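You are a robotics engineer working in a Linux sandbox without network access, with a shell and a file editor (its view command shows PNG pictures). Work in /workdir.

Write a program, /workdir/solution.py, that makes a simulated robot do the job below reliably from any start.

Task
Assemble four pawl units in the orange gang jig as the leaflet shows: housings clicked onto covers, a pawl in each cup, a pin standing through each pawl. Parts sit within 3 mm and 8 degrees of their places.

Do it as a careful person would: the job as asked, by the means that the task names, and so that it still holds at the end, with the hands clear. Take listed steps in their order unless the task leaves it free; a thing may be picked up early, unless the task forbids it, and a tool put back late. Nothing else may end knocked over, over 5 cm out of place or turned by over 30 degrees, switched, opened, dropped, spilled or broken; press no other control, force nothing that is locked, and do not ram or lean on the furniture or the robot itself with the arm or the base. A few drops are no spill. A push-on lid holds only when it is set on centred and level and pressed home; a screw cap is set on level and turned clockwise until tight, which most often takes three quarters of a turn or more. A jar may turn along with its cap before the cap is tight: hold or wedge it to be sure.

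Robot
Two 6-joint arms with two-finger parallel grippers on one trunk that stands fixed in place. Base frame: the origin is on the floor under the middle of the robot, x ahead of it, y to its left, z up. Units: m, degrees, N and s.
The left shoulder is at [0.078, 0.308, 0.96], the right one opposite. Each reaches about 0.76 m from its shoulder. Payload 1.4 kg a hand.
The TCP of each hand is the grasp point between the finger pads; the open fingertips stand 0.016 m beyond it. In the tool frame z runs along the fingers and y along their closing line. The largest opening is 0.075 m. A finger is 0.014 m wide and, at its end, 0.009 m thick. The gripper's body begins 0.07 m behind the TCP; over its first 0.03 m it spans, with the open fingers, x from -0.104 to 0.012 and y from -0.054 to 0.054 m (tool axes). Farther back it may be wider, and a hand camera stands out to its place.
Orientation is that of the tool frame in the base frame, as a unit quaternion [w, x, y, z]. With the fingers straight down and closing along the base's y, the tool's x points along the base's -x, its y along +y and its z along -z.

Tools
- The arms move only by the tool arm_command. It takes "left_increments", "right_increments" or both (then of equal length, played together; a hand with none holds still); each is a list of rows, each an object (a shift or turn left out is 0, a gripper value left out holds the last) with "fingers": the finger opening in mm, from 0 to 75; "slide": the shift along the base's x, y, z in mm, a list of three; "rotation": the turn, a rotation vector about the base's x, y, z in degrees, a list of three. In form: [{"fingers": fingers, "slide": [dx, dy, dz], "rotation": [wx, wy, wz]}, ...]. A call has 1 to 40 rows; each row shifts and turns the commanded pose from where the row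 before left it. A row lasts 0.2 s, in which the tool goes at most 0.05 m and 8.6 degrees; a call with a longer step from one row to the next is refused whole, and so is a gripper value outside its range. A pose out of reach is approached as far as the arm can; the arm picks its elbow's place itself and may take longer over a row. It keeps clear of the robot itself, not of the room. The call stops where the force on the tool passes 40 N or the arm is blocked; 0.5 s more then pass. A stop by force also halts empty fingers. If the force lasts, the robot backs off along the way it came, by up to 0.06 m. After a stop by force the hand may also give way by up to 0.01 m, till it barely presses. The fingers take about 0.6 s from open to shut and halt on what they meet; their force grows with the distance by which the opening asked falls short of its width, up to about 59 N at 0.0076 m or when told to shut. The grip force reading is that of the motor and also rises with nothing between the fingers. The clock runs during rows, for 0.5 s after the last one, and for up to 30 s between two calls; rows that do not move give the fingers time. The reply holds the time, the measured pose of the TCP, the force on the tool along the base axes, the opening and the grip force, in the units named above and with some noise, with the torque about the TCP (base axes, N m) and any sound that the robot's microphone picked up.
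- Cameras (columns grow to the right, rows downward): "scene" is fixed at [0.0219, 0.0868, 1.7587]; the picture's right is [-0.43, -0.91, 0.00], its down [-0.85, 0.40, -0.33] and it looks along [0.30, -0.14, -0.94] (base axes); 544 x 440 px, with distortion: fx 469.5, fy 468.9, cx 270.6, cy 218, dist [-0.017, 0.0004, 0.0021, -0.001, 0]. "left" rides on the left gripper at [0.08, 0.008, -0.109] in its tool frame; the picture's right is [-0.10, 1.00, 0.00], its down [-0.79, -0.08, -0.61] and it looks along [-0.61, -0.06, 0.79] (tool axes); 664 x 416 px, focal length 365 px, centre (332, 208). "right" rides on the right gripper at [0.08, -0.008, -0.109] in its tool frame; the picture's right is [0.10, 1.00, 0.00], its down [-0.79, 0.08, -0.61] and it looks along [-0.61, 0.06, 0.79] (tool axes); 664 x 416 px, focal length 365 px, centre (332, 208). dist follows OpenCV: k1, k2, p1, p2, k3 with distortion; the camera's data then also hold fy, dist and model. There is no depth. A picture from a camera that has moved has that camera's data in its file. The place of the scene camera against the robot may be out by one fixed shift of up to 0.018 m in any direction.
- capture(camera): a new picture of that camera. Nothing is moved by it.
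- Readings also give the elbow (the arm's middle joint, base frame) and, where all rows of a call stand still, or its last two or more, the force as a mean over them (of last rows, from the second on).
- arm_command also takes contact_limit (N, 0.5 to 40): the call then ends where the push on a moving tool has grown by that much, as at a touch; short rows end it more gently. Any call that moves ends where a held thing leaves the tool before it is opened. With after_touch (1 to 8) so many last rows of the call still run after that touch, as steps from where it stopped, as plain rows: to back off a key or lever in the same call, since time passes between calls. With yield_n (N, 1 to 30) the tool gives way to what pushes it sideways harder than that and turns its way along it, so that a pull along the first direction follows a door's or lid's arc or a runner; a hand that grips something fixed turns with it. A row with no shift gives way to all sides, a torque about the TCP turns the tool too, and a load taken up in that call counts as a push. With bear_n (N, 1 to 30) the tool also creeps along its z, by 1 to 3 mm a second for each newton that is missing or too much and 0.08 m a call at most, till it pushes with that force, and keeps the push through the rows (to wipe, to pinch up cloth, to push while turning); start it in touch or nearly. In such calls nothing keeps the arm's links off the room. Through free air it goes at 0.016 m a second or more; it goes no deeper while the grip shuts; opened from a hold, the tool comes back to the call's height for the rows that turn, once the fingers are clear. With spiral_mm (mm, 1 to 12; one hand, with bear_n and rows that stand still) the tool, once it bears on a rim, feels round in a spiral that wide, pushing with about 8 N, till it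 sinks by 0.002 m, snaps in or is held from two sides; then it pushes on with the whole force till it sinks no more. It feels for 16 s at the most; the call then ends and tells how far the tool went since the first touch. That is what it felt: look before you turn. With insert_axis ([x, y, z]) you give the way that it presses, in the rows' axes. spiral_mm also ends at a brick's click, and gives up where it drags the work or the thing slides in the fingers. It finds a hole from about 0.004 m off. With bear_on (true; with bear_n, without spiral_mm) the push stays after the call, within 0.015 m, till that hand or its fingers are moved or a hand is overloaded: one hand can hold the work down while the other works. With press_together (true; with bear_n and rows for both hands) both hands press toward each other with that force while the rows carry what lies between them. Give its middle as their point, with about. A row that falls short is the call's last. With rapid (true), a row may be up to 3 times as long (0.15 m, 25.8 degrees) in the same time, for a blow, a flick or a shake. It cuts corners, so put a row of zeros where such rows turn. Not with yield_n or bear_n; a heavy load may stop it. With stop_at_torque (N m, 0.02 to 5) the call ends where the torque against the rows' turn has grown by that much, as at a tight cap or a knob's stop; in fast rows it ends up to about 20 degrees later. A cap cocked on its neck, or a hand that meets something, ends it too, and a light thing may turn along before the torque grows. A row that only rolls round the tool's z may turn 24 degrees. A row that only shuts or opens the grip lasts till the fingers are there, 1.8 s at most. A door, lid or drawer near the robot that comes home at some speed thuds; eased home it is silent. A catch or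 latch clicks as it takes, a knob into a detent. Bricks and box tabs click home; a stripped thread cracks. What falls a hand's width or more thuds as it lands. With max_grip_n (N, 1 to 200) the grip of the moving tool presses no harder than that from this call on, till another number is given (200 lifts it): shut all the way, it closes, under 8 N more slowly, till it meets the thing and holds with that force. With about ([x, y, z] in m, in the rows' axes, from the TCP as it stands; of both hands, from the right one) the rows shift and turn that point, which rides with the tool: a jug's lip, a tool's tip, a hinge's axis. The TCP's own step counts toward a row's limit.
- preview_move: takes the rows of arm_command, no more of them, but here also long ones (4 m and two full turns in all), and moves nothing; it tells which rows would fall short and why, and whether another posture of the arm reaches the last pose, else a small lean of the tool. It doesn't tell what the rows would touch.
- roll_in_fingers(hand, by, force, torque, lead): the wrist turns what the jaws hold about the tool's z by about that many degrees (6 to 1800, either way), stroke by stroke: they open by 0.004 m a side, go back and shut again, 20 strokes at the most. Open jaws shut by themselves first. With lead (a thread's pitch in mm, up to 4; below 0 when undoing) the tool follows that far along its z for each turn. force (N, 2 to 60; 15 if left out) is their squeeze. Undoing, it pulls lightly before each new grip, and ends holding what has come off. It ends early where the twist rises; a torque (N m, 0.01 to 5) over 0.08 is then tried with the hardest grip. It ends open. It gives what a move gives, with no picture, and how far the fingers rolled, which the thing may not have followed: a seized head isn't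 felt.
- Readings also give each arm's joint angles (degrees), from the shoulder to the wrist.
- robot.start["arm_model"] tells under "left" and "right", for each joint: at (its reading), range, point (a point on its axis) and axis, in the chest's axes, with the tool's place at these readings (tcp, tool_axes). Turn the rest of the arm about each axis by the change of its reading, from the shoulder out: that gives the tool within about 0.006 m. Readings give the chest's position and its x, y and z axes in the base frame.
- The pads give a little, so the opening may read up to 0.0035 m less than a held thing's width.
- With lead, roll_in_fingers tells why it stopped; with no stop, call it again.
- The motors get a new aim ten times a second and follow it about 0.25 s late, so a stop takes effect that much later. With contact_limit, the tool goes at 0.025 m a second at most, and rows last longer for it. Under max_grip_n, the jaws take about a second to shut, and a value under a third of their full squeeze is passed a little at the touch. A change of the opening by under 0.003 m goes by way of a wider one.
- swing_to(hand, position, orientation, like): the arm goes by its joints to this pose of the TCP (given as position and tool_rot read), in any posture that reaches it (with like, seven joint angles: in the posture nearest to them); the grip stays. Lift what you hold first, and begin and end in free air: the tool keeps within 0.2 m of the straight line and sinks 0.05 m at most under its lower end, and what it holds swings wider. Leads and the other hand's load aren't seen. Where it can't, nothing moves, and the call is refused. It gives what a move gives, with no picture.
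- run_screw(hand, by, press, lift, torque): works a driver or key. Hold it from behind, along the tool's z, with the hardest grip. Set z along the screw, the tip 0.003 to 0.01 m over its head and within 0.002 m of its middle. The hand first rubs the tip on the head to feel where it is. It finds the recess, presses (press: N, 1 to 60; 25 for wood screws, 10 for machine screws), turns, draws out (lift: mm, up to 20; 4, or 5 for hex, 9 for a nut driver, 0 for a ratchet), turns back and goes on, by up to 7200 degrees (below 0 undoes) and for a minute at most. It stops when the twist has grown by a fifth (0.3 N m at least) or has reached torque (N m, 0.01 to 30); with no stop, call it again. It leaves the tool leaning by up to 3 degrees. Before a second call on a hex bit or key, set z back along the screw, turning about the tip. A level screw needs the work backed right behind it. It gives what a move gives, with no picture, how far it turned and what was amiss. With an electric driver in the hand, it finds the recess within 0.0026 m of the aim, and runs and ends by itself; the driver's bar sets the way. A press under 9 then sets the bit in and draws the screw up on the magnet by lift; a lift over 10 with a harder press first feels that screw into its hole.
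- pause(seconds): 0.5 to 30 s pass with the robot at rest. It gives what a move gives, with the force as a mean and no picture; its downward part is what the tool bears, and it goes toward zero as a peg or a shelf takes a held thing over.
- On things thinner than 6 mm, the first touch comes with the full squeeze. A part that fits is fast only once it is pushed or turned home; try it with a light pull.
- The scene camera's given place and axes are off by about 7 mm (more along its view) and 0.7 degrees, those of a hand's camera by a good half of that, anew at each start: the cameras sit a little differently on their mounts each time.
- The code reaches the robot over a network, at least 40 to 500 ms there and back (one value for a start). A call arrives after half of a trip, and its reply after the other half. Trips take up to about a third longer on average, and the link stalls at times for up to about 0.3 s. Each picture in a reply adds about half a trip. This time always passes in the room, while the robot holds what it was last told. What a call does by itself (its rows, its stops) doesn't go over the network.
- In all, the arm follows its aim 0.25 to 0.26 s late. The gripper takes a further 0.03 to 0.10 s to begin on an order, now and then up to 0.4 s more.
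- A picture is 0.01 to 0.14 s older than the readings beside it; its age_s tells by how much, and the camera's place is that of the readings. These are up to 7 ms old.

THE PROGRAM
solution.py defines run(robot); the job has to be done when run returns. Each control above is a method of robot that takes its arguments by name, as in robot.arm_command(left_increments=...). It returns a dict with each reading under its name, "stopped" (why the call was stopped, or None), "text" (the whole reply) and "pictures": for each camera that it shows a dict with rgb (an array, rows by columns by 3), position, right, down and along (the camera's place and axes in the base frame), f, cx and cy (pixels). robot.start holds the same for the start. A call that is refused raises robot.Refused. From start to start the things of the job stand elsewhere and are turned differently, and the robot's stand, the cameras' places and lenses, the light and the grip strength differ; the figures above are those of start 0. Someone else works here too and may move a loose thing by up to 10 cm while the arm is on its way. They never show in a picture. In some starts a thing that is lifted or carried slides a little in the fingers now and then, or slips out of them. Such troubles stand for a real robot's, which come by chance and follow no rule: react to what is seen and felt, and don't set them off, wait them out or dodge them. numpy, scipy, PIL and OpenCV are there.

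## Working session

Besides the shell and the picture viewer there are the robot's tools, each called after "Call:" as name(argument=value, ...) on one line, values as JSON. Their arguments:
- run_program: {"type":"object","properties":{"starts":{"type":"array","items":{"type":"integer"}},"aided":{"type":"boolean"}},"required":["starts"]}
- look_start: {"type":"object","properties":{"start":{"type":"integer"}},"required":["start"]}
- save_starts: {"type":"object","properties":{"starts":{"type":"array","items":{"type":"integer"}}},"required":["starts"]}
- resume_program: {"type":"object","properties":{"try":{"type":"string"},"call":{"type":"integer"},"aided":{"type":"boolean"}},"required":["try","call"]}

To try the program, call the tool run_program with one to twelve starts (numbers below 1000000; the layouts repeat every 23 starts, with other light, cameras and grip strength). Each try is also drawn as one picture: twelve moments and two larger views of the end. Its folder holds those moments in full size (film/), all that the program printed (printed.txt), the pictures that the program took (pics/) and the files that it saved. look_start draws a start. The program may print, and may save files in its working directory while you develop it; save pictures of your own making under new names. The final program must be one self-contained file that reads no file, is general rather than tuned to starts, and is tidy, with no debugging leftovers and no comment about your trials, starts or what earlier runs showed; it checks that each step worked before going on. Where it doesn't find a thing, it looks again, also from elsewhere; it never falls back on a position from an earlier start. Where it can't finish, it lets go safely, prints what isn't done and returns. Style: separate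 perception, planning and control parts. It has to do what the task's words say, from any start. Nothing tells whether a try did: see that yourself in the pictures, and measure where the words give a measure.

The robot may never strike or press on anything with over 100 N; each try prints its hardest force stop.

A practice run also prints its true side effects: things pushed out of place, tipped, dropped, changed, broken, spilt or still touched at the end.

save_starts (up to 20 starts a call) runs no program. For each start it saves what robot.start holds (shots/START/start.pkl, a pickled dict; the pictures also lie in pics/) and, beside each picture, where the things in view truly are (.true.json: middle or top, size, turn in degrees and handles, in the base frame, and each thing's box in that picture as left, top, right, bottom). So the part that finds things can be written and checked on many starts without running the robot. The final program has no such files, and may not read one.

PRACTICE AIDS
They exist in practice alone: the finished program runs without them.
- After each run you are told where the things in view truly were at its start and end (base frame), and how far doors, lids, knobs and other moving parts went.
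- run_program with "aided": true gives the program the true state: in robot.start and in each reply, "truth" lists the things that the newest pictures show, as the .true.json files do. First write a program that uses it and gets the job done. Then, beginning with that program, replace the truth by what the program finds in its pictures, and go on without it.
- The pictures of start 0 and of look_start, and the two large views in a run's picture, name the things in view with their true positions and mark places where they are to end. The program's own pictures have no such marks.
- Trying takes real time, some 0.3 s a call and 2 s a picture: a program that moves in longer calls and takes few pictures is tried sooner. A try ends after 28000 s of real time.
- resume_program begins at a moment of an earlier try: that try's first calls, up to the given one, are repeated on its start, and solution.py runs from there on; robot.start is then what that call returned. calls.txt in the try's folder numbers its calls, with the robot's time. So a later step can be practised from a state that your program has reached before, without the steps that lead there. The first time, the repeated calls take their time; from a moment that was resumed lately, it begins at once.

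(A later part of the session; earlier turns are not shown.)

```bash
cd /workdir && wc -l src/*.py && cat src/g_plan.py
```

```text
   123 src/a_head.py
   163 src/b_shape.py
   244 src/c_models.py
   494 src/d_track.py
   319 src/e_scene.py
   141 src/f_small.py
   499 src/g_plan.py
   229 src/h_arm.py
   135 src/i_job.py
   221 src/j_hands.py
   274 src/k_job.py
  2842 total


# ============================================================================
# Planning
# ============================================================================

FINGERTIP = 17.3
# The room that a finger takes up, as boxes (low corner, high corner) with y counted from its inner face.
FINGER_BOXES = (((-7, 0, 5.3), (7, 9, FINGERTIP)), ((-32.5, 0, -12.7), (8, 10.2, 5.3)), ((-74, 0, -60), (8, 26, -12.7)))
# The hand behind its fingers as rounded boxes (low corner, high corner, radius): palm, wrist, camera.
BULK = (((-104, -54, -100), (12, 54, -60), 3), ((-75, -25, -235), (-15, 25, -100), 30),
        ((20, -10, -122), (87, 10, -118), 26))
ROBOT_STAND = (178, 145)
DOWNWARD = np.diag([-1.0, 1, -1])
YAWS = turn(UP, np.arange(0, 360, 30) * DEG)
# Leans at which a part may be let go, and their costs. Up to 60 degrees a pawl falls onto its flat side.
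LEANS = {0: 0, 12: 0.4, 24: 1.5, 34: 3, 44: 5, 52: 5, 59: 7, 100: 12, 115: 12, 180: 20}

Move = collections.namedtuple("Move", "side grasp opening goal direct")
Stroke = collections.namedtuple("Stroke", "side start end edge")


def hand_rotations(yaws, tilts):
    """Tool axes with level pads; a positive tilt points the fingers away from the camera."""
    return turn(UP, np.multiply(yaws, DEG)) @ turn(LEFT, np.multiply(tilts, -DEG)) @ DOWNWARD


def box_distance(coordinates, low, high):
    return np.sqrt(sum(np.square(c - c.clip(a, b)) for c, a, b in zip(coordinates, low, high)))


def hand_distance(points, width, bulk=BULK):
    """Distance of points in the tool's axes from the fingers and the bulk behind them."""
    x, y, z = np.ascontiguousarray(np.moveaxis(points, -1, 0), np.float32)
    folded = x, np.abs(y) - np.float32(width / 2), z
    return functools.reduce(np.minimum, [box_distance(folded, low, high) for low, high in FINGER_BOXES]
                            + [box_distance((x, y, z), low, high) - radius for low, high, radius in bulk])


def hand_corners(width):
    """The hand's outermost points, each with a radius."""
    finger = np.vstack([grid(*zip(low, high), [0]) for low, high in FINGER_BOXES]) + (0, width / 2, 0, 0)
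    table = np.vstack([finger, finger * (1, -1, 1, 1), *(grid(*zip(low, high), [r]) for low, high, r in BULK)])
    return table[:, :3], table[:, 3]


class Obstacles:
    """The bench, the wall on its right, the robot's own stand and the bodies that stand on the bench."""

    def __init__(self, scene, ignore=()):
        self.bodies = [body for body in scene.standing() if body not in ignore]
        self.margins = [10 * (body.kind == "leaflet") for body in self.bodies]
        self.unseen_leaflet, self.wall = not scene.one("leaflet"), scene.bench()[0, 1] + 25

    def distances(self, points):
        """Distance of points from each body and, last, from the stand."""
        return [*(body.shape.distance(apply(inv(body.pose), points)) - margin
                  for body, margin in zip(self.bodies, self.margins)),
                np.linalg.norm(np.maximum(points[..., ::2] - ROBOT_STAND, 0), axis=-1)]

    def distance(self, points):
        return np.min(self.distances(points), axis=0)

    def clearance(self, tools, width, load=None):
        """How far the hand stays from everything at each pose, with the points of a load if given."""
        corners, radii = hand_corners(width)
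        if load is not None:
            corners, radii = np.r_[corners, load], np.r_[radii, np.zeros(len(load))]
        corners = apply(tools, corners)
        to_bodies = self.distances(corners)
        distances = np.min([*to_bodies, corners[..., 2], corners[..., 1] - self.wall], axis=0)
        if self.unseen_leaflet:
            distances = np.minimum(distances, np.maximum(550 - corners[..., 0], corners[..., 2] - 290))
        nearest = (distances - radii).min(1)
        for body, margin, to_body in zip(self.bodies, self.margins, to_bodies):
            close = (to_body - radii).min(1) < np.minimum(nearest, 15) + 30
            if close.any():
                points = apply(inv(tools[close]) @ body.pose, body.shape.skin)
                nearest[close] = np.minimum(nearest[close], hand_distance(points, width).min(1) - margin)
        return nearest


def grasp_family(kind, width, line, yaws, tilts, depths, shifts, purchase):
    """Grasps that pinch a part along a line of contact.

    For each way of holding the hand and each depth of the fingertips beyond the line's middle, it
    keeps the sideways shift that covers the most of the line without touching the rest of the part.
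    """
    line, skin = np.linspace(*line, 15), shape_of(kind).skin
    for yaw, tilt, depth in grid(yaws, tilts, depths):
        rotation = hand_rotations(yaw, tilt)
        poses = pose(line[7], rotation) @ pose(grid(shifts, [0], [depth - FINGERTIP]))
        points = apply(inv(poses), skin[np.linalg.norm(skin - line[7], axis=1) < width / 2 + 40])
        free = np.min([hand_distance(points, width + more, ()).min(1) for more in (1.2, 6, 12)], axis=0) > 0.5
        x, _, z = np.moveaxis(apply(inv(poses), line), -1, 0)
        inset = np.min([FINGERTIP - z, FINGER_BOXES[0][1][0] - np.abs(x)], axis=0)
        covered = free * ramp(inset, 0, 2).mean(1) * np.linalg.norm(line[-1] - line[0])
        best = np.argmax(covered - 0.01 * np.abs(shifts))
        if covered[best] > 0.35 * purchase:
            yield Grasp(poses[best], poses[best], width, line[7], 3 * max(0, 1 - covered[best] / purchase))


def corner_grasps(corner):
    """Grasps that pinch a corner of the pawl's plate flatwise, just clear of the hub."""
    for swing, shift, flip, roll in grid((-28, -14, 0, 14, 28), (-3.5, 0, 3.5), (1, -1), (0, 12, 24, 34)):
        outward = turn(UP, swing * DEG) @ unit(corner)
        purchase, sideways = corner @ outward - 4.8, np.cross(outward, UP)
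        pinch = corner - purchase / 2 * outward + PAWL_PLATE / 2 * UP
        tool = pose((FINGERTIP - purchase / 2) * outward + shift * sideways,
                    np.c_[flip * sideways, flip * UP, -outward])
        yield Grasp(pose(pinch, turn(sideways, -roll * DEG)) @ tool, pose(pinch) @ tool, PAWL_PLATE, pinch,
                    2 * (4.8 - purchase) + abs(shift) / 4 + (roll / 28) ** 2)


def rim_grasps(corner, shifts):
    """Grasps that take an overturned pawl across its plate, from a corner to the opposite edge."""
    middle, heading = 1.85 * unit(corner), angle_about(UP, LEFT, corner) / DEG
    return grasp_family("pawl", 15.4, (middle, middle + PAWL_PLATE * UP), (heading, heading + 180),
                        np.arange(132, 229, 8), (3, 4.5), shifts, 3)


@functools.cache
def grasps_of(kind):
    """All grasps of a kind of part, as one Grasp of arrays."""
    around, tilts, shifts = np.arange(0, 360, 15), np.r_[-32:25:8, 28:53:4], np.arange(-8, 8.1, 1)
    if kind == "cover":
        rows = [*grasp_family(kind, 2 * BODY_RADIUS, ((0, 0, 12), (1, 0, 18)), (0, 180), tilts, (4, 6), shifts, 5.5),
                *(grasp._replace(cost=grasp.cost + 3) for grasp in grasp_family(
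                    kind, 69.7, ((5.8, 0, 12), (5.8, 0, 17)), (90, 270), tilts, (5,), shifts, 4))]
    elif kind == "housing":
        rows = grasp_family(kind, 22.44, ((0, 0, 21), (0, 0, 34)), around, tilts, (3, 6), shifts, 11)
    elif kind == "pawl":
        rows = list(grasp_family(kind, 7.6, ((0, 0, 3.4), (0, 0, PAWL_HEIGHT)), around, np.arange(-56, 57, 8),
                                 (-0.3, 0.8, 1.8), shifts, 3.5))
        for corner in np.array(PAWL_CORNERS):
            rows += [*corner_grasps(corner), *rim_grasps(corner, shifts)]
    else:
        head = (0, 0, PIN_LENGTH - 2), (0, 0, PIN_LENGTH)
        rows = [grasp._replace(cost=grasp.cost + ((tilt - 8) / 16) ** 2) for tilt in range(-8, 33, 8)
                for grasp in grasp_family(kind, 4.92, head, around, [tilt], [4.5], shifts, 2)]
    return Grasp(*map(np.array, zip(*rows)))


def approach_widths(width):
    """How far the fingers open to go round a part: as a rule, and where there is less and less room."""
    return np.minimum(75, np.add(width, (8, 5.5, 3.5) if width < 10 else (16, 10, 6)))


def release_width(width):
    return min(75, width + (3.6 if width < 4 else 6 if width < 10 else 9))


def reach_costs(rig, tools, most_lean=53):
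    """What it costs to work at tool poses; infinite where the arm cannot, or cannot lift from there.

    A leaning hand, a joint near its limit, an arm across the trunk and a stretched elbow each add to it.
    """
    costs = np.full(tools.shape[:-2], np.inf)
    upright = (tools[..., 2, 2] < -np.cos(most_lean * DEG)) & (rig.outward * tools[..., 1, 3] > -200)
    low, high = (rig.rough_postures(raised(tools[upright], lift)) for lift in (0, 60))
    slack = np.minimum(rig.chain.slack(low), rig.chain.slack(high))
    lean = np.arccos(np.clip(-tools[upright][:, 2, 2], -1, 1)) / DEG
    crossing = low[:, 0] / DEG
    strains = np.maximum([lean / 28, (11 - slack) / 5, (crossing - 58) / 6, (55 - low[:, 2] / DEG) / 15], 0)
    costs[upright] = np.where(slack > 2.5, np.square(strains).sum(0), np.inf)
    return costs


def shun_costs(side, tools, shunned):
    """The cost of tool poses that are like earlier ones, given as (side, pose), from which nothing came."""
    costs = np.zeros(len(tools))
    for other, tool in shunned:
        offsets = inv(tool) @ tools
        costs += 2.5 * (other == side) * (np.linalg.norm(offsets[:, :3, 3], axis=1) < 15) \
            * (np.linalg.norm(rotvec(offsets), axis=1) < 12 * DEG)
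    return costs


class Router:
    """Finds the cheapest way to bring a part to one of some goals, at once or by way of a set-down."""

    SET_DOWN = 4.0

    def __init__(self, scene, part, start, goals, goal_costs, stages=(), shunned=()):
        threaded = [pin for pin in scene.all("pin") if part.kind == "pawl" and apart(pin.pose, part.pose)[0] < 8]
        self.rigs, self.obstacles = scene.rigs, Obstacles(scene, [part, *threaded])
        self.grasps = grasps_of(part.kind)
        self.count, self.goal_costs = len(self.grasps.pose), np.reshape(goal_costs, (-1, 1))
        self.places = np.array([start, *goals, *stages])
        self.goals, self.stages = slice(1, 1 + len(goals)), slice(1 + len(goals), None)
        self.costs = np.full((len(self.places), len(SIDES) * self.count), np.inf)
        self.checked = np.zeros((len(self.places), self.count), bool)
        self.own, self.openings = np.tile(self.grasps.cost, len(SIDES)), np.zeros(self.count)
        tools = start @ self.grasps.pose
        self.costs[0] = np.hstack([reach_costs(self.rigs[side], tools) + shun_costs(side, tools, shunned)
                                   for side in SIDES])
        self._estimate(self.goals)

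    def _estimate(self, rows):
        rows = np.arange(len(self.places))[rows]
        for batch in np.array_split(rows, len(rows) // 30 + 1):
            tools = self.places[batch, None] @ self.grasps.settled
            self.costs[batch] = np.hstack([reach_costs(self.rigs[side], tools) for side in SIDES])

    def _tightness(self, tools, opening, lifts):
        room = np.array([self.obstacles.clearance(raised(tools, lift), opening) for lift in lifts])
        return np.where(room > 0.3, 1.2 * np.exp(-np.maximum(room, 0) / 1.5), np.inf).sum(0)

    def _check(self, place, ranking):
        """Adds the cost of tight clearance to the likeliest grasps at a place that are still unchecked."""
        ranking = np.where(self.checked[place], np.inf, ranking.reshape(len(SIDES), -1).min(0))
        batch = np.argsort(ranking)[:12]
        for width in set(self.grasps.width[batch]):
            chosen = batch[np.isfinite(ranking[batch]) & (self.grasps.width[batch] == width)]
            if len(chosen):
                tools = self.places[place] @ (self.grasps.settled if place else self.grasps.pose)[chosen]
                openings = [release_width(width)] if place else approach_widths(width)
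                costs = [self._tightness(tools, opening, (0, 4, 10, 22)) + 3 * rank
                         for rank, opening in enumerate(openings)] + self._tightness(tools, width, [0])
                self.costs[place].reshape(len(SIDES), -1)[:, chosen] += costs.min(0)
                self.checked[place, chosen] = True
                if not place:
                    self.openings[chosen] = openings[costs.argmin(0)]

    def _legs(self, staged):
        """The cheapest route by the present estimates: its cost, and its legs as (from, to, option)."""
        picking, placing = self.costs[0] + self.own, self.costs[self.goals] + self.goal_costs
        goal, option = np.unravel_index(np.argmin(picking + placing), placing.shape)
        best = picking[option] + placing[goal, option], [(0, 1 + goal, option)]
        if staged:
            there, onward = picking + self.costs[self.stages], self.costs[self.stages] + self.own + placing.min(0)
            distances = np.linalg.norm(self.places[self.stages, None, :3, 3] - self.places[:2, :3, 3], axis=2)
            nearer = distances[:, 1] < np.linalg.norm((self.places[0] - self.places[1])[:3, 3]) - 30
            totals = there.min(1) + distances.sum(1) / 400 \
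                + np.minimum(onward.min(1), np.where(nearer, 50 + distances[:, 1] / 20, np.inf))
            stage = np.argmin(totals)
            if totals[stage] + self.SET_DOWN < best[0]:
                place, option = self.stages.start + stage, onward[stage].argmin()
                legs = [(0, place, there[stage].argmin()), (place, 1 + placing[:, option].argmin(), option)]
                best = totals[stage] + self.SET_DOWN, legs[:1 + np.isfinite(onward[stage].min())]
        return best

    def _search(self, staged):
        for _ in range(400):
            cost, legs = self._legs(staged)
            unchecked = [(place, start, end) for start, end, option in legs for place in (start, end)
                         if not self.checked[place, option % self.count]]
            if not np.isfinite(cost) or not unchecked:
                return cost, legs
            place, start, end = unchecked[0]
            self._check(place, self.costs[start] + self.costs[end] + self.own)
        return np.inf, []

    def first_move(self):
        """The route's first move, which is `direct` if it ends on a goal; None if there is no way."""
        cost, legs = self._search(False)
        if cost > self.SET_DOWN + 2 and len(self.places) > self.stages.start:
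            self._estimate(self.stages)
            cost, legs = self._search(True)
        if not np.isfinite(cost):
            return None
        _, end, option = legs[0]
        side, grasp = divmod(option, self.count)
        return Move(SIDES[side], Grasp(*(field[grasp] for field in self.grasps)), self.openings[grasp],
                    self.places[end], end < self.goals.stop)


def free_spots(scene, part, count):
    """Bare places on the bench, spread evenly."""
    (near, right), (_, left) = scene.bench()
    spots = grid(np.arange(near + 65, 620, 12), np.arange(right + 150, left - 150, 12), [9])
    room = Obstacles(scene, [part]).distance(spots) - part.shape.radius
    merit, chosen = np.where(room > 6, np.minimum(room, 45), 0), []
    while merit.any() and len(chosen) < count:
        chosen.append(spots[np.argmax(merit - spots[:, 0] / 30 - 1e3 * (merit == 0))] * (1, 1, 0))
        merit[np.linalg.norm(spots[:, :2] - chosen[-1][:2], axis=1) < 55] = 0
    return np.reshape(chosen, (-1, 3))


def resting_poses(part, spots, rotations):
    """The part turned in each way, with its middle over each spot and its lowest point on the table."""
    frames = pose(rotation=rotations)
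    middles = apply(frames, part.shape.middle[None])[:, 0]
    middles[:, 2] = np.minimum(apply(frames, part.shape.corners)[..., 2].min(1), 0)
    return pose(spots[:, None] - middles, rotations).reshape(-1, 4, 4)


def spare_places(scene, part):
    """Where a part can be left upright for a while: a pin in the rack, the others on the bare table."""
    if part.kind != "pin":
        return resting_poses(part, free_spots(scene, part, 14), YAWS)
    feet = apply(scene.one("rack").pose, grid([0], SLOTS, [RACK_FLOOR]))
    feet = feet[Obstacles(scene, [part]).distance(feet + (PIN_LENGTH - 2) * UP) > 4]
    return pose(feet[:, None], YAWS).reshape(-1, 4, 4)


def leaning_places(scene, part, near, tops, most):
    """Poses and their costs in which a part can be let go over the bare table near a point.

    They lean by up to `most` degrees, such that one of the part's own directions `tops` comes toward upright.
    """
    spots = free_spots(scene, part, 14)
    spots = spots[np.argsort(np.linalg.norm(spots - near, axis=1) + spots[:, 0])[:4]]
    leans, drops = [lean for lean in LEANS if lean <= most], np.array([0, 2.5])
    rotations = YAWS[:, None, None] @ [turn(unit(np.cross(top, UP)), np.multiply(leans, DEG)) for top in tops]
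    places = raised(resting_poses(part, spots, rotations.reshape(-1, 3, 3))[:, None], drops).reshape(-1, 4, 4)
    return places, np.resize(np.add.outer([LEANS[lean] for lean in leans], 1.5 * drops), len(places))


def plan_move(scene, part, goals, goal_costs, shunned):
    """The next move toward a goal. A tipped part, other than a pin, is first stood up on the bare table."""
    tilt = tilt_of(part.pose)
    if tilt < 12 or part.kind == "pin":
        return Router(scene, part, part.pose, goals, goal_costs, spare_places(scene, part), shunned).first_move()
    tops = [part.pose[2, :3]] if tilt < 150 else [LEFT, -LEFT]
    places, costs = leaning_places(scene, part, part.middle, tops, tilt + 8 if part.small else 12)
    move = Router(scene, part, part.pose, places, costs, (), shunned).first_move()
    return move and move._replace(direct=False)


def level_way(heading):
    return turn(UP, heading * DEG) @ AHEAD


def plan_stroke(scene, part, point, span, headings, leans, shunned):
    """The cheapest level stroke of the shut fingers' leading edge through a point; None if there is no room.

    The hand leans into the stroke. `headings` and `leans` hold the choices with their costs.
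    """
    options, obstacles = [], Obstacles(scene, [part])
    for heading, lean, face in itertools.product(headings, leans, (90, 180, 270)):
        way, upright = level_way(heading), hand_rotations(heading + face, 0)
        edge, rotation = way @ upright * FINGER_BOXES[0][1] + FINGERTIP * UP, turn(np.cross(UP, way), lean * DEG)
        tools = pose(point + np.outer(np.linspace(*span, 5), way), rotation @ upright) @ pose(-edge)
        for side, rig in scene.rigs.items():
            cost = reach_costs(rig, tools, lean + 1).max() + shun_costs(side, tools[:1], shunned)[0]
            options.append((cost + headings[heading] + leans[lean], side, tools, edge))
    for cost, side, tools, edge in sorted(options, key=lambda option: option[0]):
        if np.isfinite(cost) and obstacles.clearance(np.r_[tools, raised(tools[::4], 20)], 0).min() > 1:
            return Stroke(side, tools[0], tools[-1], edge)
    return None


def plan_shove(scene, pawl, shunned):
    """A stroke that pushes a pawl out of an awkward place; best toward its flat side, onto which it may tip."""
    corners, obstacles = apply(pawl.pose, pawl.shape.corners), Obstacles(scene, [pawl])
    top, headings = corners[corners[:, 2] > corners[:, 2].max() - 1].mean(0), {}
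    for swerve in range(-180, 180, 30):
        heading = np.arctan2(-pawl.pose[1, 2], -pawl.pose[0, 2]) / DEG + swerve
        landing = (top + np.outer((7, 12, 17), level_way(heading))) * (1, 1, 0) + (corners[:, 2].min() + 6) * UP
        if obstacles.distance(landing).min() > 4:
            headings[heading] = abs(swerve) / 20
    return plan_stroke(scene, pawl, top - 5.5 * UP, (-9, 15), headings, {28: 0, 22: 1.2, 16: 2.4}, shunned)


def plan_drag(scene, shell, shunned):
    """A stroke that draws a cover or housing by its bore to where it lies nearer and freer."""
    skin, obstacles, headings = apply(shell.pose, shell.shape.skin), Obstacles(scene, [shell]), {}
    for heading, length in grid(range(0, 360, 15), (35, 65)):
        shift = length * level_way(heading)
        rooms = [obstacles.distance(skin + share * shift).min() for share in (0.3, 0.65, 1)]
        distance = min(np.linalg.norm(shell.middle + shift - rig.chain.points[0] * (1, 1, 0))
                       for rig in scene.rigs.values())
        if min(rooms) > 2:
            headings.setdefault(length, {})[heading] = max(distance - 500, 0) / 10 + 4 * ramp(rooms[-1], 25, 0)
    bore = apply(shell.pose, (BORE_TOPS[shell.kind] - 4) * UP)
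    strokes = (plan_stroke(scene, shell, bore, (-1, length), headings[length], dict.fromkeys((40, 48, 55, 62), 0),
                           shunned) for length in sorted(headings, reverse=True))
    return next(filter(None, strokes), None)


def tool_for(rig, place):
    """The tool pose at which the hand has its load at a place, or at each of many."""
    return place @ inv(rig.held.pose) @ rig.hand.pose


def load_pose(rig):
    return rig.camera() @ rig.held.pose


def foot_of(rig):
    """The origin of what the hand holds, in the tool's axes."""
    return (inv(rig.hand.pose) @ rig.held.pose)[:3, 3]


def stroke_after(place):
    """How the open fingers go sideways to lay a pawl flat that they have let go in a steep pose."""
    return -16 * unit(place[:3, 2] * (1, 1, 0)) * (40 < tilt_of(place) < 80)


def plan_release(scene, rig, places, costs):
    """The number of the best place at which the hand can leave its load as it lies; None if there is none."""
    tools, obstacles = tool_for(rig, places), Obstacles(scene)
    costs, best, least = costs + reach_costs(rig, tools), None, np.inf
    for index in np.argsort(costs)[:150]:
        if costs[index] >= least:
            break
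        way = pose([np.zeros(3), *(stroke_after(places[index]) + np.outer((0, 8, 22), UP))]) @ tools[index]
        room = obstacles.clearance(way, release_width(rig.grasp.width - 0.8)).min()
        cost = costs[index] + 2 * ramp(room, 2, 0)
        if room > 0 and cost < least:
            best, least = index, cost
    return best


def plan_set_down(scene, rig, wanted):
    """Where the hand can leave its load for a while: at the wanted place or else a spare one; None if nowhere."""
    def choices():
        if wanted is not None:
            yield wanted[None], 0
        here, places = rig.tool()[:3, 3], spare_places(scene, rig.held)
        yield places, np.linalg.norm(places[:, :3, 3] - here, axis=1) / 100
        yield leaning_places(scene, rig.held, here, [-tool_for(rig, np.eye(4))[:3, 2]], 180)

    for places, costs in choices():
        index = plan_release(scene, rig, places, costs)
        if index is not None:
            return places[index]
    return None


def drawn_back(rig, tool, retreats, lifts):
    """Poses over a tool pose, each drawn back toward the arm's shoulder; only those that the arm reaches."""
    back = unit((rig.chain.points[0] - tool[:3, 3]) * (1, 1, 0))
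    tools = rig.within_limits(pose(np.outer(retreats, back)) @ raised(tool, lifts))
    return tools[rig.chain.slack(rig.rough_postures(tools)) > 1]


def way_points(rig, tool):
    retreats, heights = grid((0, 40, 110), (90, 115, 150, 200)).T
    return drawn_back(rig, tool, retreats, np.maximum(heights - tool[2, 3], 0))


def plan_transit(scene, rig, goal, margin=12):
    """Tool poses by way of which the hand gets to a goal, lifting as little as is safe; None if there are none.

    Away from its ends the way keeps a margin from everything, or else a smaller one.
    """
    obstacles, start = Obstacles(scene), rig.tool()
    load = apply(inv(rig.hand.pose) @ rig.held.pose, thinned(rig.held.shape.skin, 8)) if rig.held else None
    ends = obstacles.clearance(np.array([start, goal]), rig.width, load)

    def are_clear(tools):
        distances = np.linalg.norm(tools[:, None, :3, 3] - [start[:3, 3], goal[:3, 3]], axis=2)
        needed = np.minimum(margin, (ends - 1 + margin / 80 * distances).min(1))
        return obstacles.clearance(tools, rig.width, load) >= needed

    @functools.cache
    def is_open(first, second):
        return are_clear(rig.rough_tools(np.linspace(postures[first], postures[second], 13))).all()

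    vias = np.array([*way_points(rig, start), *way_points(rig, goal), pose((330, 180 * rig.outward, 240), DOWNWARD)])
    tools = np.array([start, goal, *vias[are_clear(vias)]])
    postures, steps, low = rig.rough_postures(tools), tools[:, None, :3, 3] - tools[:, :3, 3], tools[:, 2, 3] < 82
    lengths = 30 + np.linalg.norm(steps, axis=2) + 50 * np.linalg.norm(postures[:, None] - postures, axis=2)
    lengths[(low[:, None] | low) & (np.linalg.norm(steps[..., :2], axis=2) > 42)] = np.inf
    while rig.chain.slack(postures[1]) > 1:
        previous, route = dijkstra(lengths, indices=0, return_predecessors=True)[1], [1]
        if previous[1] < 0:
            break
        while route[0]:
            route.insert(0, previous[route[0]])
        blocked = next((leg for leg in zip(route, route[1:]) if not is_open(*leg)), None)
        if blocked is None:
            return tools[route[1:]]
        lengths[blocked] = np.inf
    return plan_transit(scene, rig, goal, margin / 2) if margin > 4 else None


def parking_pose(scene, rig):
    """A high pose on the arm's own side."""
    return pose((270, np.clip(450 * rig.outward, *(scene.bench()[:, 1] + (125, -100))), 240), DOWNWARD)


def plan_view(scene, rig, target, distance, yaw=0, tilt=0, avoid=()):
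    """The cost and the tool pose of a view of a point, as near as may be to a wanted yaw and tilt.

    The point shows just above the fingertips. Directions near those in `avoid` cost more.
    """
    options = grid(np.arange(-150, 151, 15), np.arange(-30, 41, 10), distance * np.array([1, 1.15, 1.35, 1.7]))
    rotations = hand_rotations(options[:, 0], options[:, 1])
    camera = inv(rig.hand.pose)
    sight = rotations @ camera[:3, :3] @ unit((0, -0.29, 1))
    tools = pose(target - options[:, 2:] * sight - rotations @ camera[:3, 3], rotations)
    slack = rig.chain.slack(rig.rough_postures(tools))
    costs = ((options[:, 0] - yaw) / 40) ** 2 + ((options[:, 1] - tilt) / 20) ** 2 \
        + 6 * (options[:, 2] / distance - 1) + (np.maximum(10 - slack, 0) / 5) ** 2
    for direction in avoid:
        costs += 6 * ramp(sight @ direction, np.cos(28 * DEG), 1)
    costs[slack < 3] = np.inf
    obstacles = Obstacles(scene)
    for batch in np.array_split(np.argsort(costs)[:np.isfinite(costs).sum()], 30):
        if len(batch):
            rays = target - np.linspace(25, 120, 20)[:, None] * sight[batch, None]
            room = np.min([obstacles.clearance(tools[batch], width) for width in (rig.width, 40, 75)], axis=0)
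            good = (room > 14) & (obstacles.distance(rays).min(1) > 4)
            if good.any():
                return costs[batch[good][0]], tools[batch[good][0]]
    return np.inf, None
```

```bash
cd /workdir && cat src/h_arm.py src/i_job.py
```

```text
# ============================================================================
# Control
# ============================================================================

class Trouble(Exception):
    """A step did not work out; the job goes on from what is seen next."""


class Lag:
    """How far the joints rest behind their command.

    Its terms are an offset of the commanded pose as it is reckoned here, each joint's friction, and
    the friction's growth with load. The robot scatters each call's command anew.
    """

    SCATTER = spread(0.55, 0.13)

    def __init__(self, chain):
        self.chain = chain
        self.terms = np.r_[np.zeros(6), 0.16, 0.18, 0.22, 0.22, 0.25, 0.2, 0, 0.024, np.zeros(4)] * DEG
        self.cov = np.diag(np.repeat([0, 0.06 * DEG, 0.008 * DEG], 6) ** 2)
        self.doubt(0.2, 0.05)

    def doubt(self, shift, angle):
        self.cov[:6, :6] += spread(shift, angle)

    def causes(self, joints, directions):
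        return np.c_[np.linalg.inv(self.chain.jacobian(joints)), np.diag(directions),
                     np.diag(directions * np.abs(self.chain.loads(joints)))]

    def predict(self, joints, directions):
        """The lag of joints that have moved in the given directions; with none, the middle of their friction."""
        return self.causes(joints, directions) @ self.terms

    def learn(self, joints, steps, lags):
        """Takes in the lags of the joints that have clearly moved, and hands over the offset that they show."""
        moved = np.abs(steps) > 0.5 * DEG
        causes = self.causes(joints, np.sign(steps))[moved]
        noise = causes[:, :6] @ self.SCATTER @ causes[:, :6].T + (0.08 * DEG) ** 2 * np.eye(len(causes))
        expected = causes @ self.cov @ causes.T + noise
        gain, bound = self.cov @ causes.T @ np.linalg.inv(expected), np.maximum(DEG, 2.5 * np.sqrt(np.diag(expected)))
        self.terms += gain @ np.clip(lags[moved] - causes @ self.terms, -bound, bound)
        self.cov -= gain @ causes @ self.cov
        self.doubt(0.03, 0.01)
        offset, self.terms = self.terms[:6], np.r_[np.zeros(6), self.terms[6:]]
        return offset


class Arm:
    """Moves one hand to true poses, making up for the soft joints."""

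    SHOULDER, WRIST = 1, [3, 4]
    SETTLE = [{}] * 3

    def __init__(self, robot, scene, side):
        self.robot, self.scene, self.side, self.rig = robot, scene, side, scene.rigs[side]
        self.aim = self.sent = tool_pose(robot.start, side)
        self.lag, self.parked, self.snaps, self.gripped = Lag(self.rig.chain), False, 0, 0.0

    def send(self, rows, **options):
        try:
            reply = self.robot.arm_command(**{self.side + "_increments": rows}, **options)
        except self.robot.Refused as refusal:
            self.aim = self.sent
            raise Trouble("a move was refused: %s" % refusal) from refusal
        self.sent = self.aim
        self.rig.read(reply)
        self.snaps += "snap" in reply["text"]
        return reply

    def command(self, rows, **options):
        """Plays rows. Where they are cut short, the arm first comes to rest, which shows its commanded pose."""
        reply = self.send(rows, **options)
        if reply["stopped"] or "out of reach" in reply["text"]:
            self.aim = self.sent = tool_pose(self.send(2 * self.SETTLE), self.side)
            self.lag.doubt(3, 0.5)
            raise Trouble("the arm was stopped: %s" % (reply["stopped"] or "out of reach"))
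        return reply

    def lost_hold(self):
        return self.rig.width < max(self.gripped - 2.5, 0.9)

    def look(self):
        return self.scene.observe(self.side, self.robot.capture(camera=self.side)["pictures"][self.side])

    def aim_for(self, joints, directions):
        return self.rig.chain.forward(joints + self.lag.predict(joints, directions))

    def nudge(self, steps, rows=(), **options):
        """Moves some joints a little, and leaves the others in the middle of their friction."""
        self.command(self.rows_to(self.aim_for(self.rig.joints + steps, np.sign(steps))) + list(rows), **options)

    def fingers(self, width, **options):
        self.nudge(np.zeros(6), [*self.SETTLE, {"fingers": float(width)}], **options)

    def carry(self, tool, **options):
        """Shuts the fingers, goes to a pose close by and opens them, all in one call so that the hand doesn't stray."""
        end, shut, opened = self.posture_for(tool), {"fingers": 0.0}, {"fingers": float(self.rig.width)}
        rows = [*self.rows_to(self.aim_for(self.rig.joints, np.zeros(6))), *self.SETTLE, shut, {}]
        self.command([*rows, *self.rows_along(end, True, 7), *self.SETTLE, opened], **options)

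    def path(self, end, straight, pace):
        """Postures from here to `end` that start and stop gently, at most `pace` millimetres apart."""
        chain, start = self.rig.chain, self.rig.joints
        first, last, sweep = chain.forward(start), chain.forward(end), np.abs(end - start)[:4].max() / DEG
        for count in itertools.count(int(max(3, sweep / 3, 2.3 * np.sqrt(sweep)))):
            shares = np.sin(np.linspace(0, np.pi / 2, count + 1))[:, None] ** 2
            postures = start + shares * (end - start)
            if straight:
                turns = Rotation.from_rotvec(shares * rotvec(inv(first) @ last)).as_matrix()
                line = chain.inverse(pose(first[:3, 3] + shares * (last - first)[:3, 3], first[:3, :3] @ turns))
                postures += np.nan_to_num(line - line[0] - shares * (line[-1] - line[0]))
            tools = chain.forward(postures)
            steps = inv(tools[:-1]) @ tools[1:]
            if np.linalg.norm(steps[:, :3, 3], axis=1).max() < pace \
                    and np.linalg.norm(rotvec(steps), axis=1).max() < min(7.2, pace / 3) * DEG:
                return postures[1:]

    def posture_for(self, tool):
        posture = self.rig.posture(tool)
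        if not self.rig.chain.slack(posture) > 0.5:
            raise Trouble("a pose is out of reach")
        return posture

    def directions_to(self, end):
        return np.sign(end - self.rig.joints) * (np.abs(end - self.rig.joints) > 0.04 * DEG)

    def move(self, tool, straight=True, pace=15, touching=False):
        """Goes to a pose. A move that may end `touching` something tells nothing of the joints' lag."""
        start, end = self.rig.joints, self.posture_for(tool)
        rows, commanded = self.rows_along(end, straight, pace), end + self.lag.predict(end, self.directions_to(end))
        self.parked = False
        for first in range(0, len(rows), 39):
            reply = self.command(rows[first:first + 39] + [{}])
        if not touching:
            offset = self.lag.learn(end, end - start, commanded - self.rig.joints)
            self.aim = self.sent = pose(self.aim[:3, 3] - offset[:3], rot(-offset[3:]) @ self.aim[:3, :3])
        return reply

    def rows_along(self, end, straight, pace):
        """Rows that bring the joints to a posture."""
        directions = self.directions_to(end)
        return [row for posture in self.path(end, straight, pace)
                for row in self.rows_to(self.aim_for(posture, directions))]

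    def rows_to(self, aim):
        """Rows that take the commanded pose to a new one, in the robot's own smallest steps."""
        slide, rotation = (aim - self.aim)[:3, 3], rotvec(aim @ inv(self.aim)) / DEG
        count = int(max(np.linalg.norm(slide) / 49, np.linalg.norm(rotation) / 8.5)) + 1
        slide, rotation = np.round(slide / count, 1), np.round(rotation / count, 2)
        self.aim = pose(self.aim[:3, 3] + count * slide, rot(count * rotation * DEG) @ self.aim[:3, :3])
        return [{"slide": slide.tolist(), "rotation": rotation.tolist()} for _ in range(count)]

    def shift(self, offset, rows=1):
        """Shifts the commanded pose as it stands, so that each joint keeps its lag."""
        self.command([row for _ in range(rows) for row in self.rows_to(pose(offset / rows) @ self.aim)])

    def levers(self, point):
        """How far a point of the tool shifts with each joint."""
        return self.rig.chain.jacobian(self.rig.links(self.rig.joints), point)[:3]

    def centre(self, target, point, across):
        """Turns the wrist till the shoulder alone would swing a point of the tool within `across` of a target."""
        tries = 0
        for _ in range(12):
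            levers, miss = self.levers(point), target - apply(self.rig.tool(), point)
            wrist = np.linalg.solve(levers[:, [self.SHOULDER, *self.WRIST]], miss)[1:]
            offs = np.abs(wrist) * np.linalg.norm(levers[:, self.WRIST], axis=0)
            if np.linalg.norm(offs) < across or tries > 5:
                break
            steps, before = np.zeros(6), self.rig.joints
            steps[self.WRIST] = (offs > 0.6 * across) * (0.7 * wrist + 0.05 * DEG * tries * np.sign(wrist))
            self.nudge(steps)
            tries = 0 if (self.rig.joints - before) @ unit(steps) > 0.06 * DEG else tries + 1

    def swing(self, level, point, along):
        """Moves the shoulder alone till a point of the tool is within `along` of a level.

        Returns whether it got there; where something holds it up, it stays in light touch with that.
        """
        lead = 0.0
        for _ in range(14):
            miss = level - apply(self.rig.tool(), point)[2]
            if abs(miss) < along or lead > 3.5:
                break
            self.nudge(np.eye(6)[self.SHOULDER] * (0.6 * miss + lead * np.sign(miss)) / self.levers(point)[2, self.SHOULDER])
            left = level - apply(self.rig.tool(), point)[2]
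            lead = 0.0 if abs(left - miss) > 0.7 else lead + 0.25 + lead / 2
        return lead <= 3.5

    def creep(self, tool, point, across, along):
        """Brings a point of the tool to within `across` and `along` the vertical of where a pose has it.

        Each joint's friction makes a short move by all of them stray, so wrist and shoulder take
        turns. Returns whether nothing held the hand up.
        """
        target, centred = apply(tool, point), False
        for _ in range(10):
            height = apply(self.rig.tool(), point)[2] - target[2]
            if abs(height) < along + 0.3 * centred:
                if centred:
                    break
                self.centre(target + height * UP, point, across)
                centred = True
            else:
                drop = height / np.ceil(abs(height) / 3.5)
                if not centred:
                    self.centre(target + (height - drop / 2) * UP, point, max(across, 0.8))
                if not self.swing(target[2] + height - drop, point, along if drop == height else 1.5):
                    return False
        return True

    def travel(self, tool, fingers=None):
        """Goes to a pose over and around whatever is in the way."""
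        tools = plan_transit(self.scene, self.rig, tool)
        if tools is None:
            raise Trouble("no clear way was found")
        for waypoint in tools:
            far = np.linalg.norm((waypoint - self.rig.tool())[:2, 3]) > 10 or apart(waypoint, self.rig.tool())[1] > 5
            self.move(waypoint, not far, 42 if far else 25)
        if fingers is not None and abs(fingers - self.rig.width) > 1:
            self.fingers(fingers)

    def park(self):
        if not self.parked:
            self.travel(parking_pose(self.scene, self.rig))
            self.parked = True


class Lookout:
    """Takes the cameras to where they are needed, and finds things."""

    # The hand's yaw and tilt for a series of pictures from different directions.
    ANGLES = ((0, -10), (50, 10), (-50, 10), (0, 25), (85, -5), (-85, -5), (25, 0))

    def __init__(self, robot):
        self.scene = Scene(robot.start)
        self.arms = {side: Arm(robot, self.scene, side) for side in SIDES}
        self.leads, self.rounds = collections.defaultdict(list), 0

    def use(self, side):
        """An arm, once the other one is out of its way."""
        for other in self.arms.values():
            if other.side != side:
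                other.park()
        return self.arms[side]

    def view(self, target, distance, **wishes):
        """A picture of a point, by whichever arm can take it best; None if neither can."""
        plans = {side: plan_view(self.scene, rig, target, distance, **wishes) for side, rig in self.scene.rigs.items()}
        side = min(plans, key=lambda side: plans[side][0] + 3 * self.arms[side].parked
                   - self.scene.rigs[side].outward * target[1] / 100)
        return self.view_from(side, plans[side][1])

    def view_from(self, side, tool):
        if tool is None:
            return None
        arm = self.use(side)
        if plan_transit(self.scene, arm.rig, tool) is None:
            return None
        arm.travel(tool, fingers=75)
        return arm.look()

    def close_views(self, target, distance, count, first=0):
        """Pictures of a point from several directions."""
        views = []
        for yaw, tilt in np.roll(self.ANGLES, -first, 0)[:count]:
            seen_along = [unit(target - view.pose[:3, 3]) for view in views]
            views += filter(None, [self.view(target, distance, yaw=yaw, tilt=tilt, avoid=seen_along)])
        return views

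    def lacks(self, *kinds):
        return any(len(self.scene.all(kind)) < (len(STATIONS) if kind in PARTS else 1) for kind in kinds)

    def sweep(self, places, distance, yaw=0, kinds=None):
        """Looks at places (x, y to the arm's own side) with each arm; given kinds, only while one is lacking."""
        for side, rig in self.scene.rigs.items():
            for x, y in places:
                if kinds is None or self.lacks(*kinds):
                    target = np.array([x, rig.outward * y, 0])
                    view = self.view_from(side, plan_view(self.scene, rig, target, distance, rig.outward * yaw)[1])
                    if view:
                        discover(self.scene, view)

    def survey(self):
        """Finds the fixtures, covers and housings, and notes where the small parts should be."""
        scene = self.scene
        for arm in self.arms.values():
            discover(scene, arm.look())
        self.sweep(((340, 380), (340, 60), (480, 120), (500, 380), (660, 330), (660, 60)), 340)
        if not scene.one("leaflet"):
            discover_leaflet(scene, scene.views)
        self.search_bench("jig", "strip", "rack", "cover", "housing")
        if self.lacks("jig", "strip", "rack"):
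            raise Trouble("the jig, the pawls' strip or the pins' rack was not found")
        self.leads["pawl"] = [apply(scene.one("strip").pose, (-5, y, 10)) for y in (40, -40)]
        for y in SLOTS:
            scene.put_on(Body("pin", None), scene.one("rack"), flat_pose(0, y, RACK_FLOOR), spread(0.3, (1.5, 1.5, 0)))

    def search_bench(self, *kinds):
        for yaw in (-40, 40):
            self.sweep(grid((300, 450, 600, 740), (0, 220, 440)), 280, yaw + 15 * (self.rounds % 3), kinds)

    def search_pawls(self, place, reach):
        """Finds the pawls around a place; one that shows poorly and off to the side gets pictures of its own."""
        views = self.close_views(place, 185, 3, self.rounds)
        for pawl in discover_pawls(self.scene, views, place, reach):
            if views[-1].scores[pawl][0] < 0.85 and np.linalg.norm(pawl.middle - place) > 30:
                self.scene.forget(pawl)
                self.search_pawls(pawl.middle, 15)

    def search_around(self, kind, place):
        if kind == "pawl":
            self.search_pawls(place, 110)
        elif kind == "pin":
            discover_pins(self.scene, self.close_views(place, 185, 2, self.rounds))
        else:
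            for yaw, tilt in np.roll(self.ANGLES, -self.rounds, 0)[:3]:
                view = self.lacks(kind) and self.view(place * (1, 1, 0), 300, yaw=yaw, tilt=tilt)
                if view:
                    discover(self.scene, view)

    def search(self, kind, widely):
        """Looks for the unknown parts of a kind where they were last seen or should be, or else all over."""
        leads = self.leads[kind]
        for place in leads[::-1]:
            if self.lacks(kind):
                self.search_around(kind, place)
        if self.lacks(kind):
            self.rounds += 1
            if widely:
                self.search_widely(kind, leads)
        if not self.lacks(kind):
            leads.clear()

    def search_widely(self, kind, leads):
        if kind == "pawl":
            strip, jig = self.scene.one("strip"), self.scene.one("jig")
            places = [*grid(range(290, 720, 140), range(-420, 600, 140), [10]), jig.pose[:3, 3] + 26 * UP]
            places.sort(key=lambda place: np.linalg.norm(place - [strip.middle, *leads][-1]))
            for place in [*leads, *apply(strip.pose, grid([0], SLOTS, [10])), *places]:
                if self.lacks(kind):
                    self.search_around(kind, place)
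        elif kind == "pin":
            for place in apply(self.scene.one("rack").pose, grid([0], SLOTS, [20])):
                if self.lacks(kind):
                    self.search_around(kind, place)
        else:
            self.search_bench(kind)

    def lose(self, part):
        """Forgets a part, and notes where to look for it."""
        self.leads[part.kind].append(part.middle if part.middle[2] < 70 else part.middle * (1, 1, 0) + 10 * UP)
        self.scene.forget(part)

    def check_doubts(self):
        """Has a good look at each loose part that the latest pictures did not show where it was."""
        for part in [part for part in self.scene.standing() if part.missable and part.misses > 1]:
            views = self.close_views(part.middle, 185 if part.small else 260, 2)
            if views and not any(view.scores.get(part, (0, 0))[0] > part.least_share + 0.1 for view in views):
                self.lose(part)
            part.misses = 0
```

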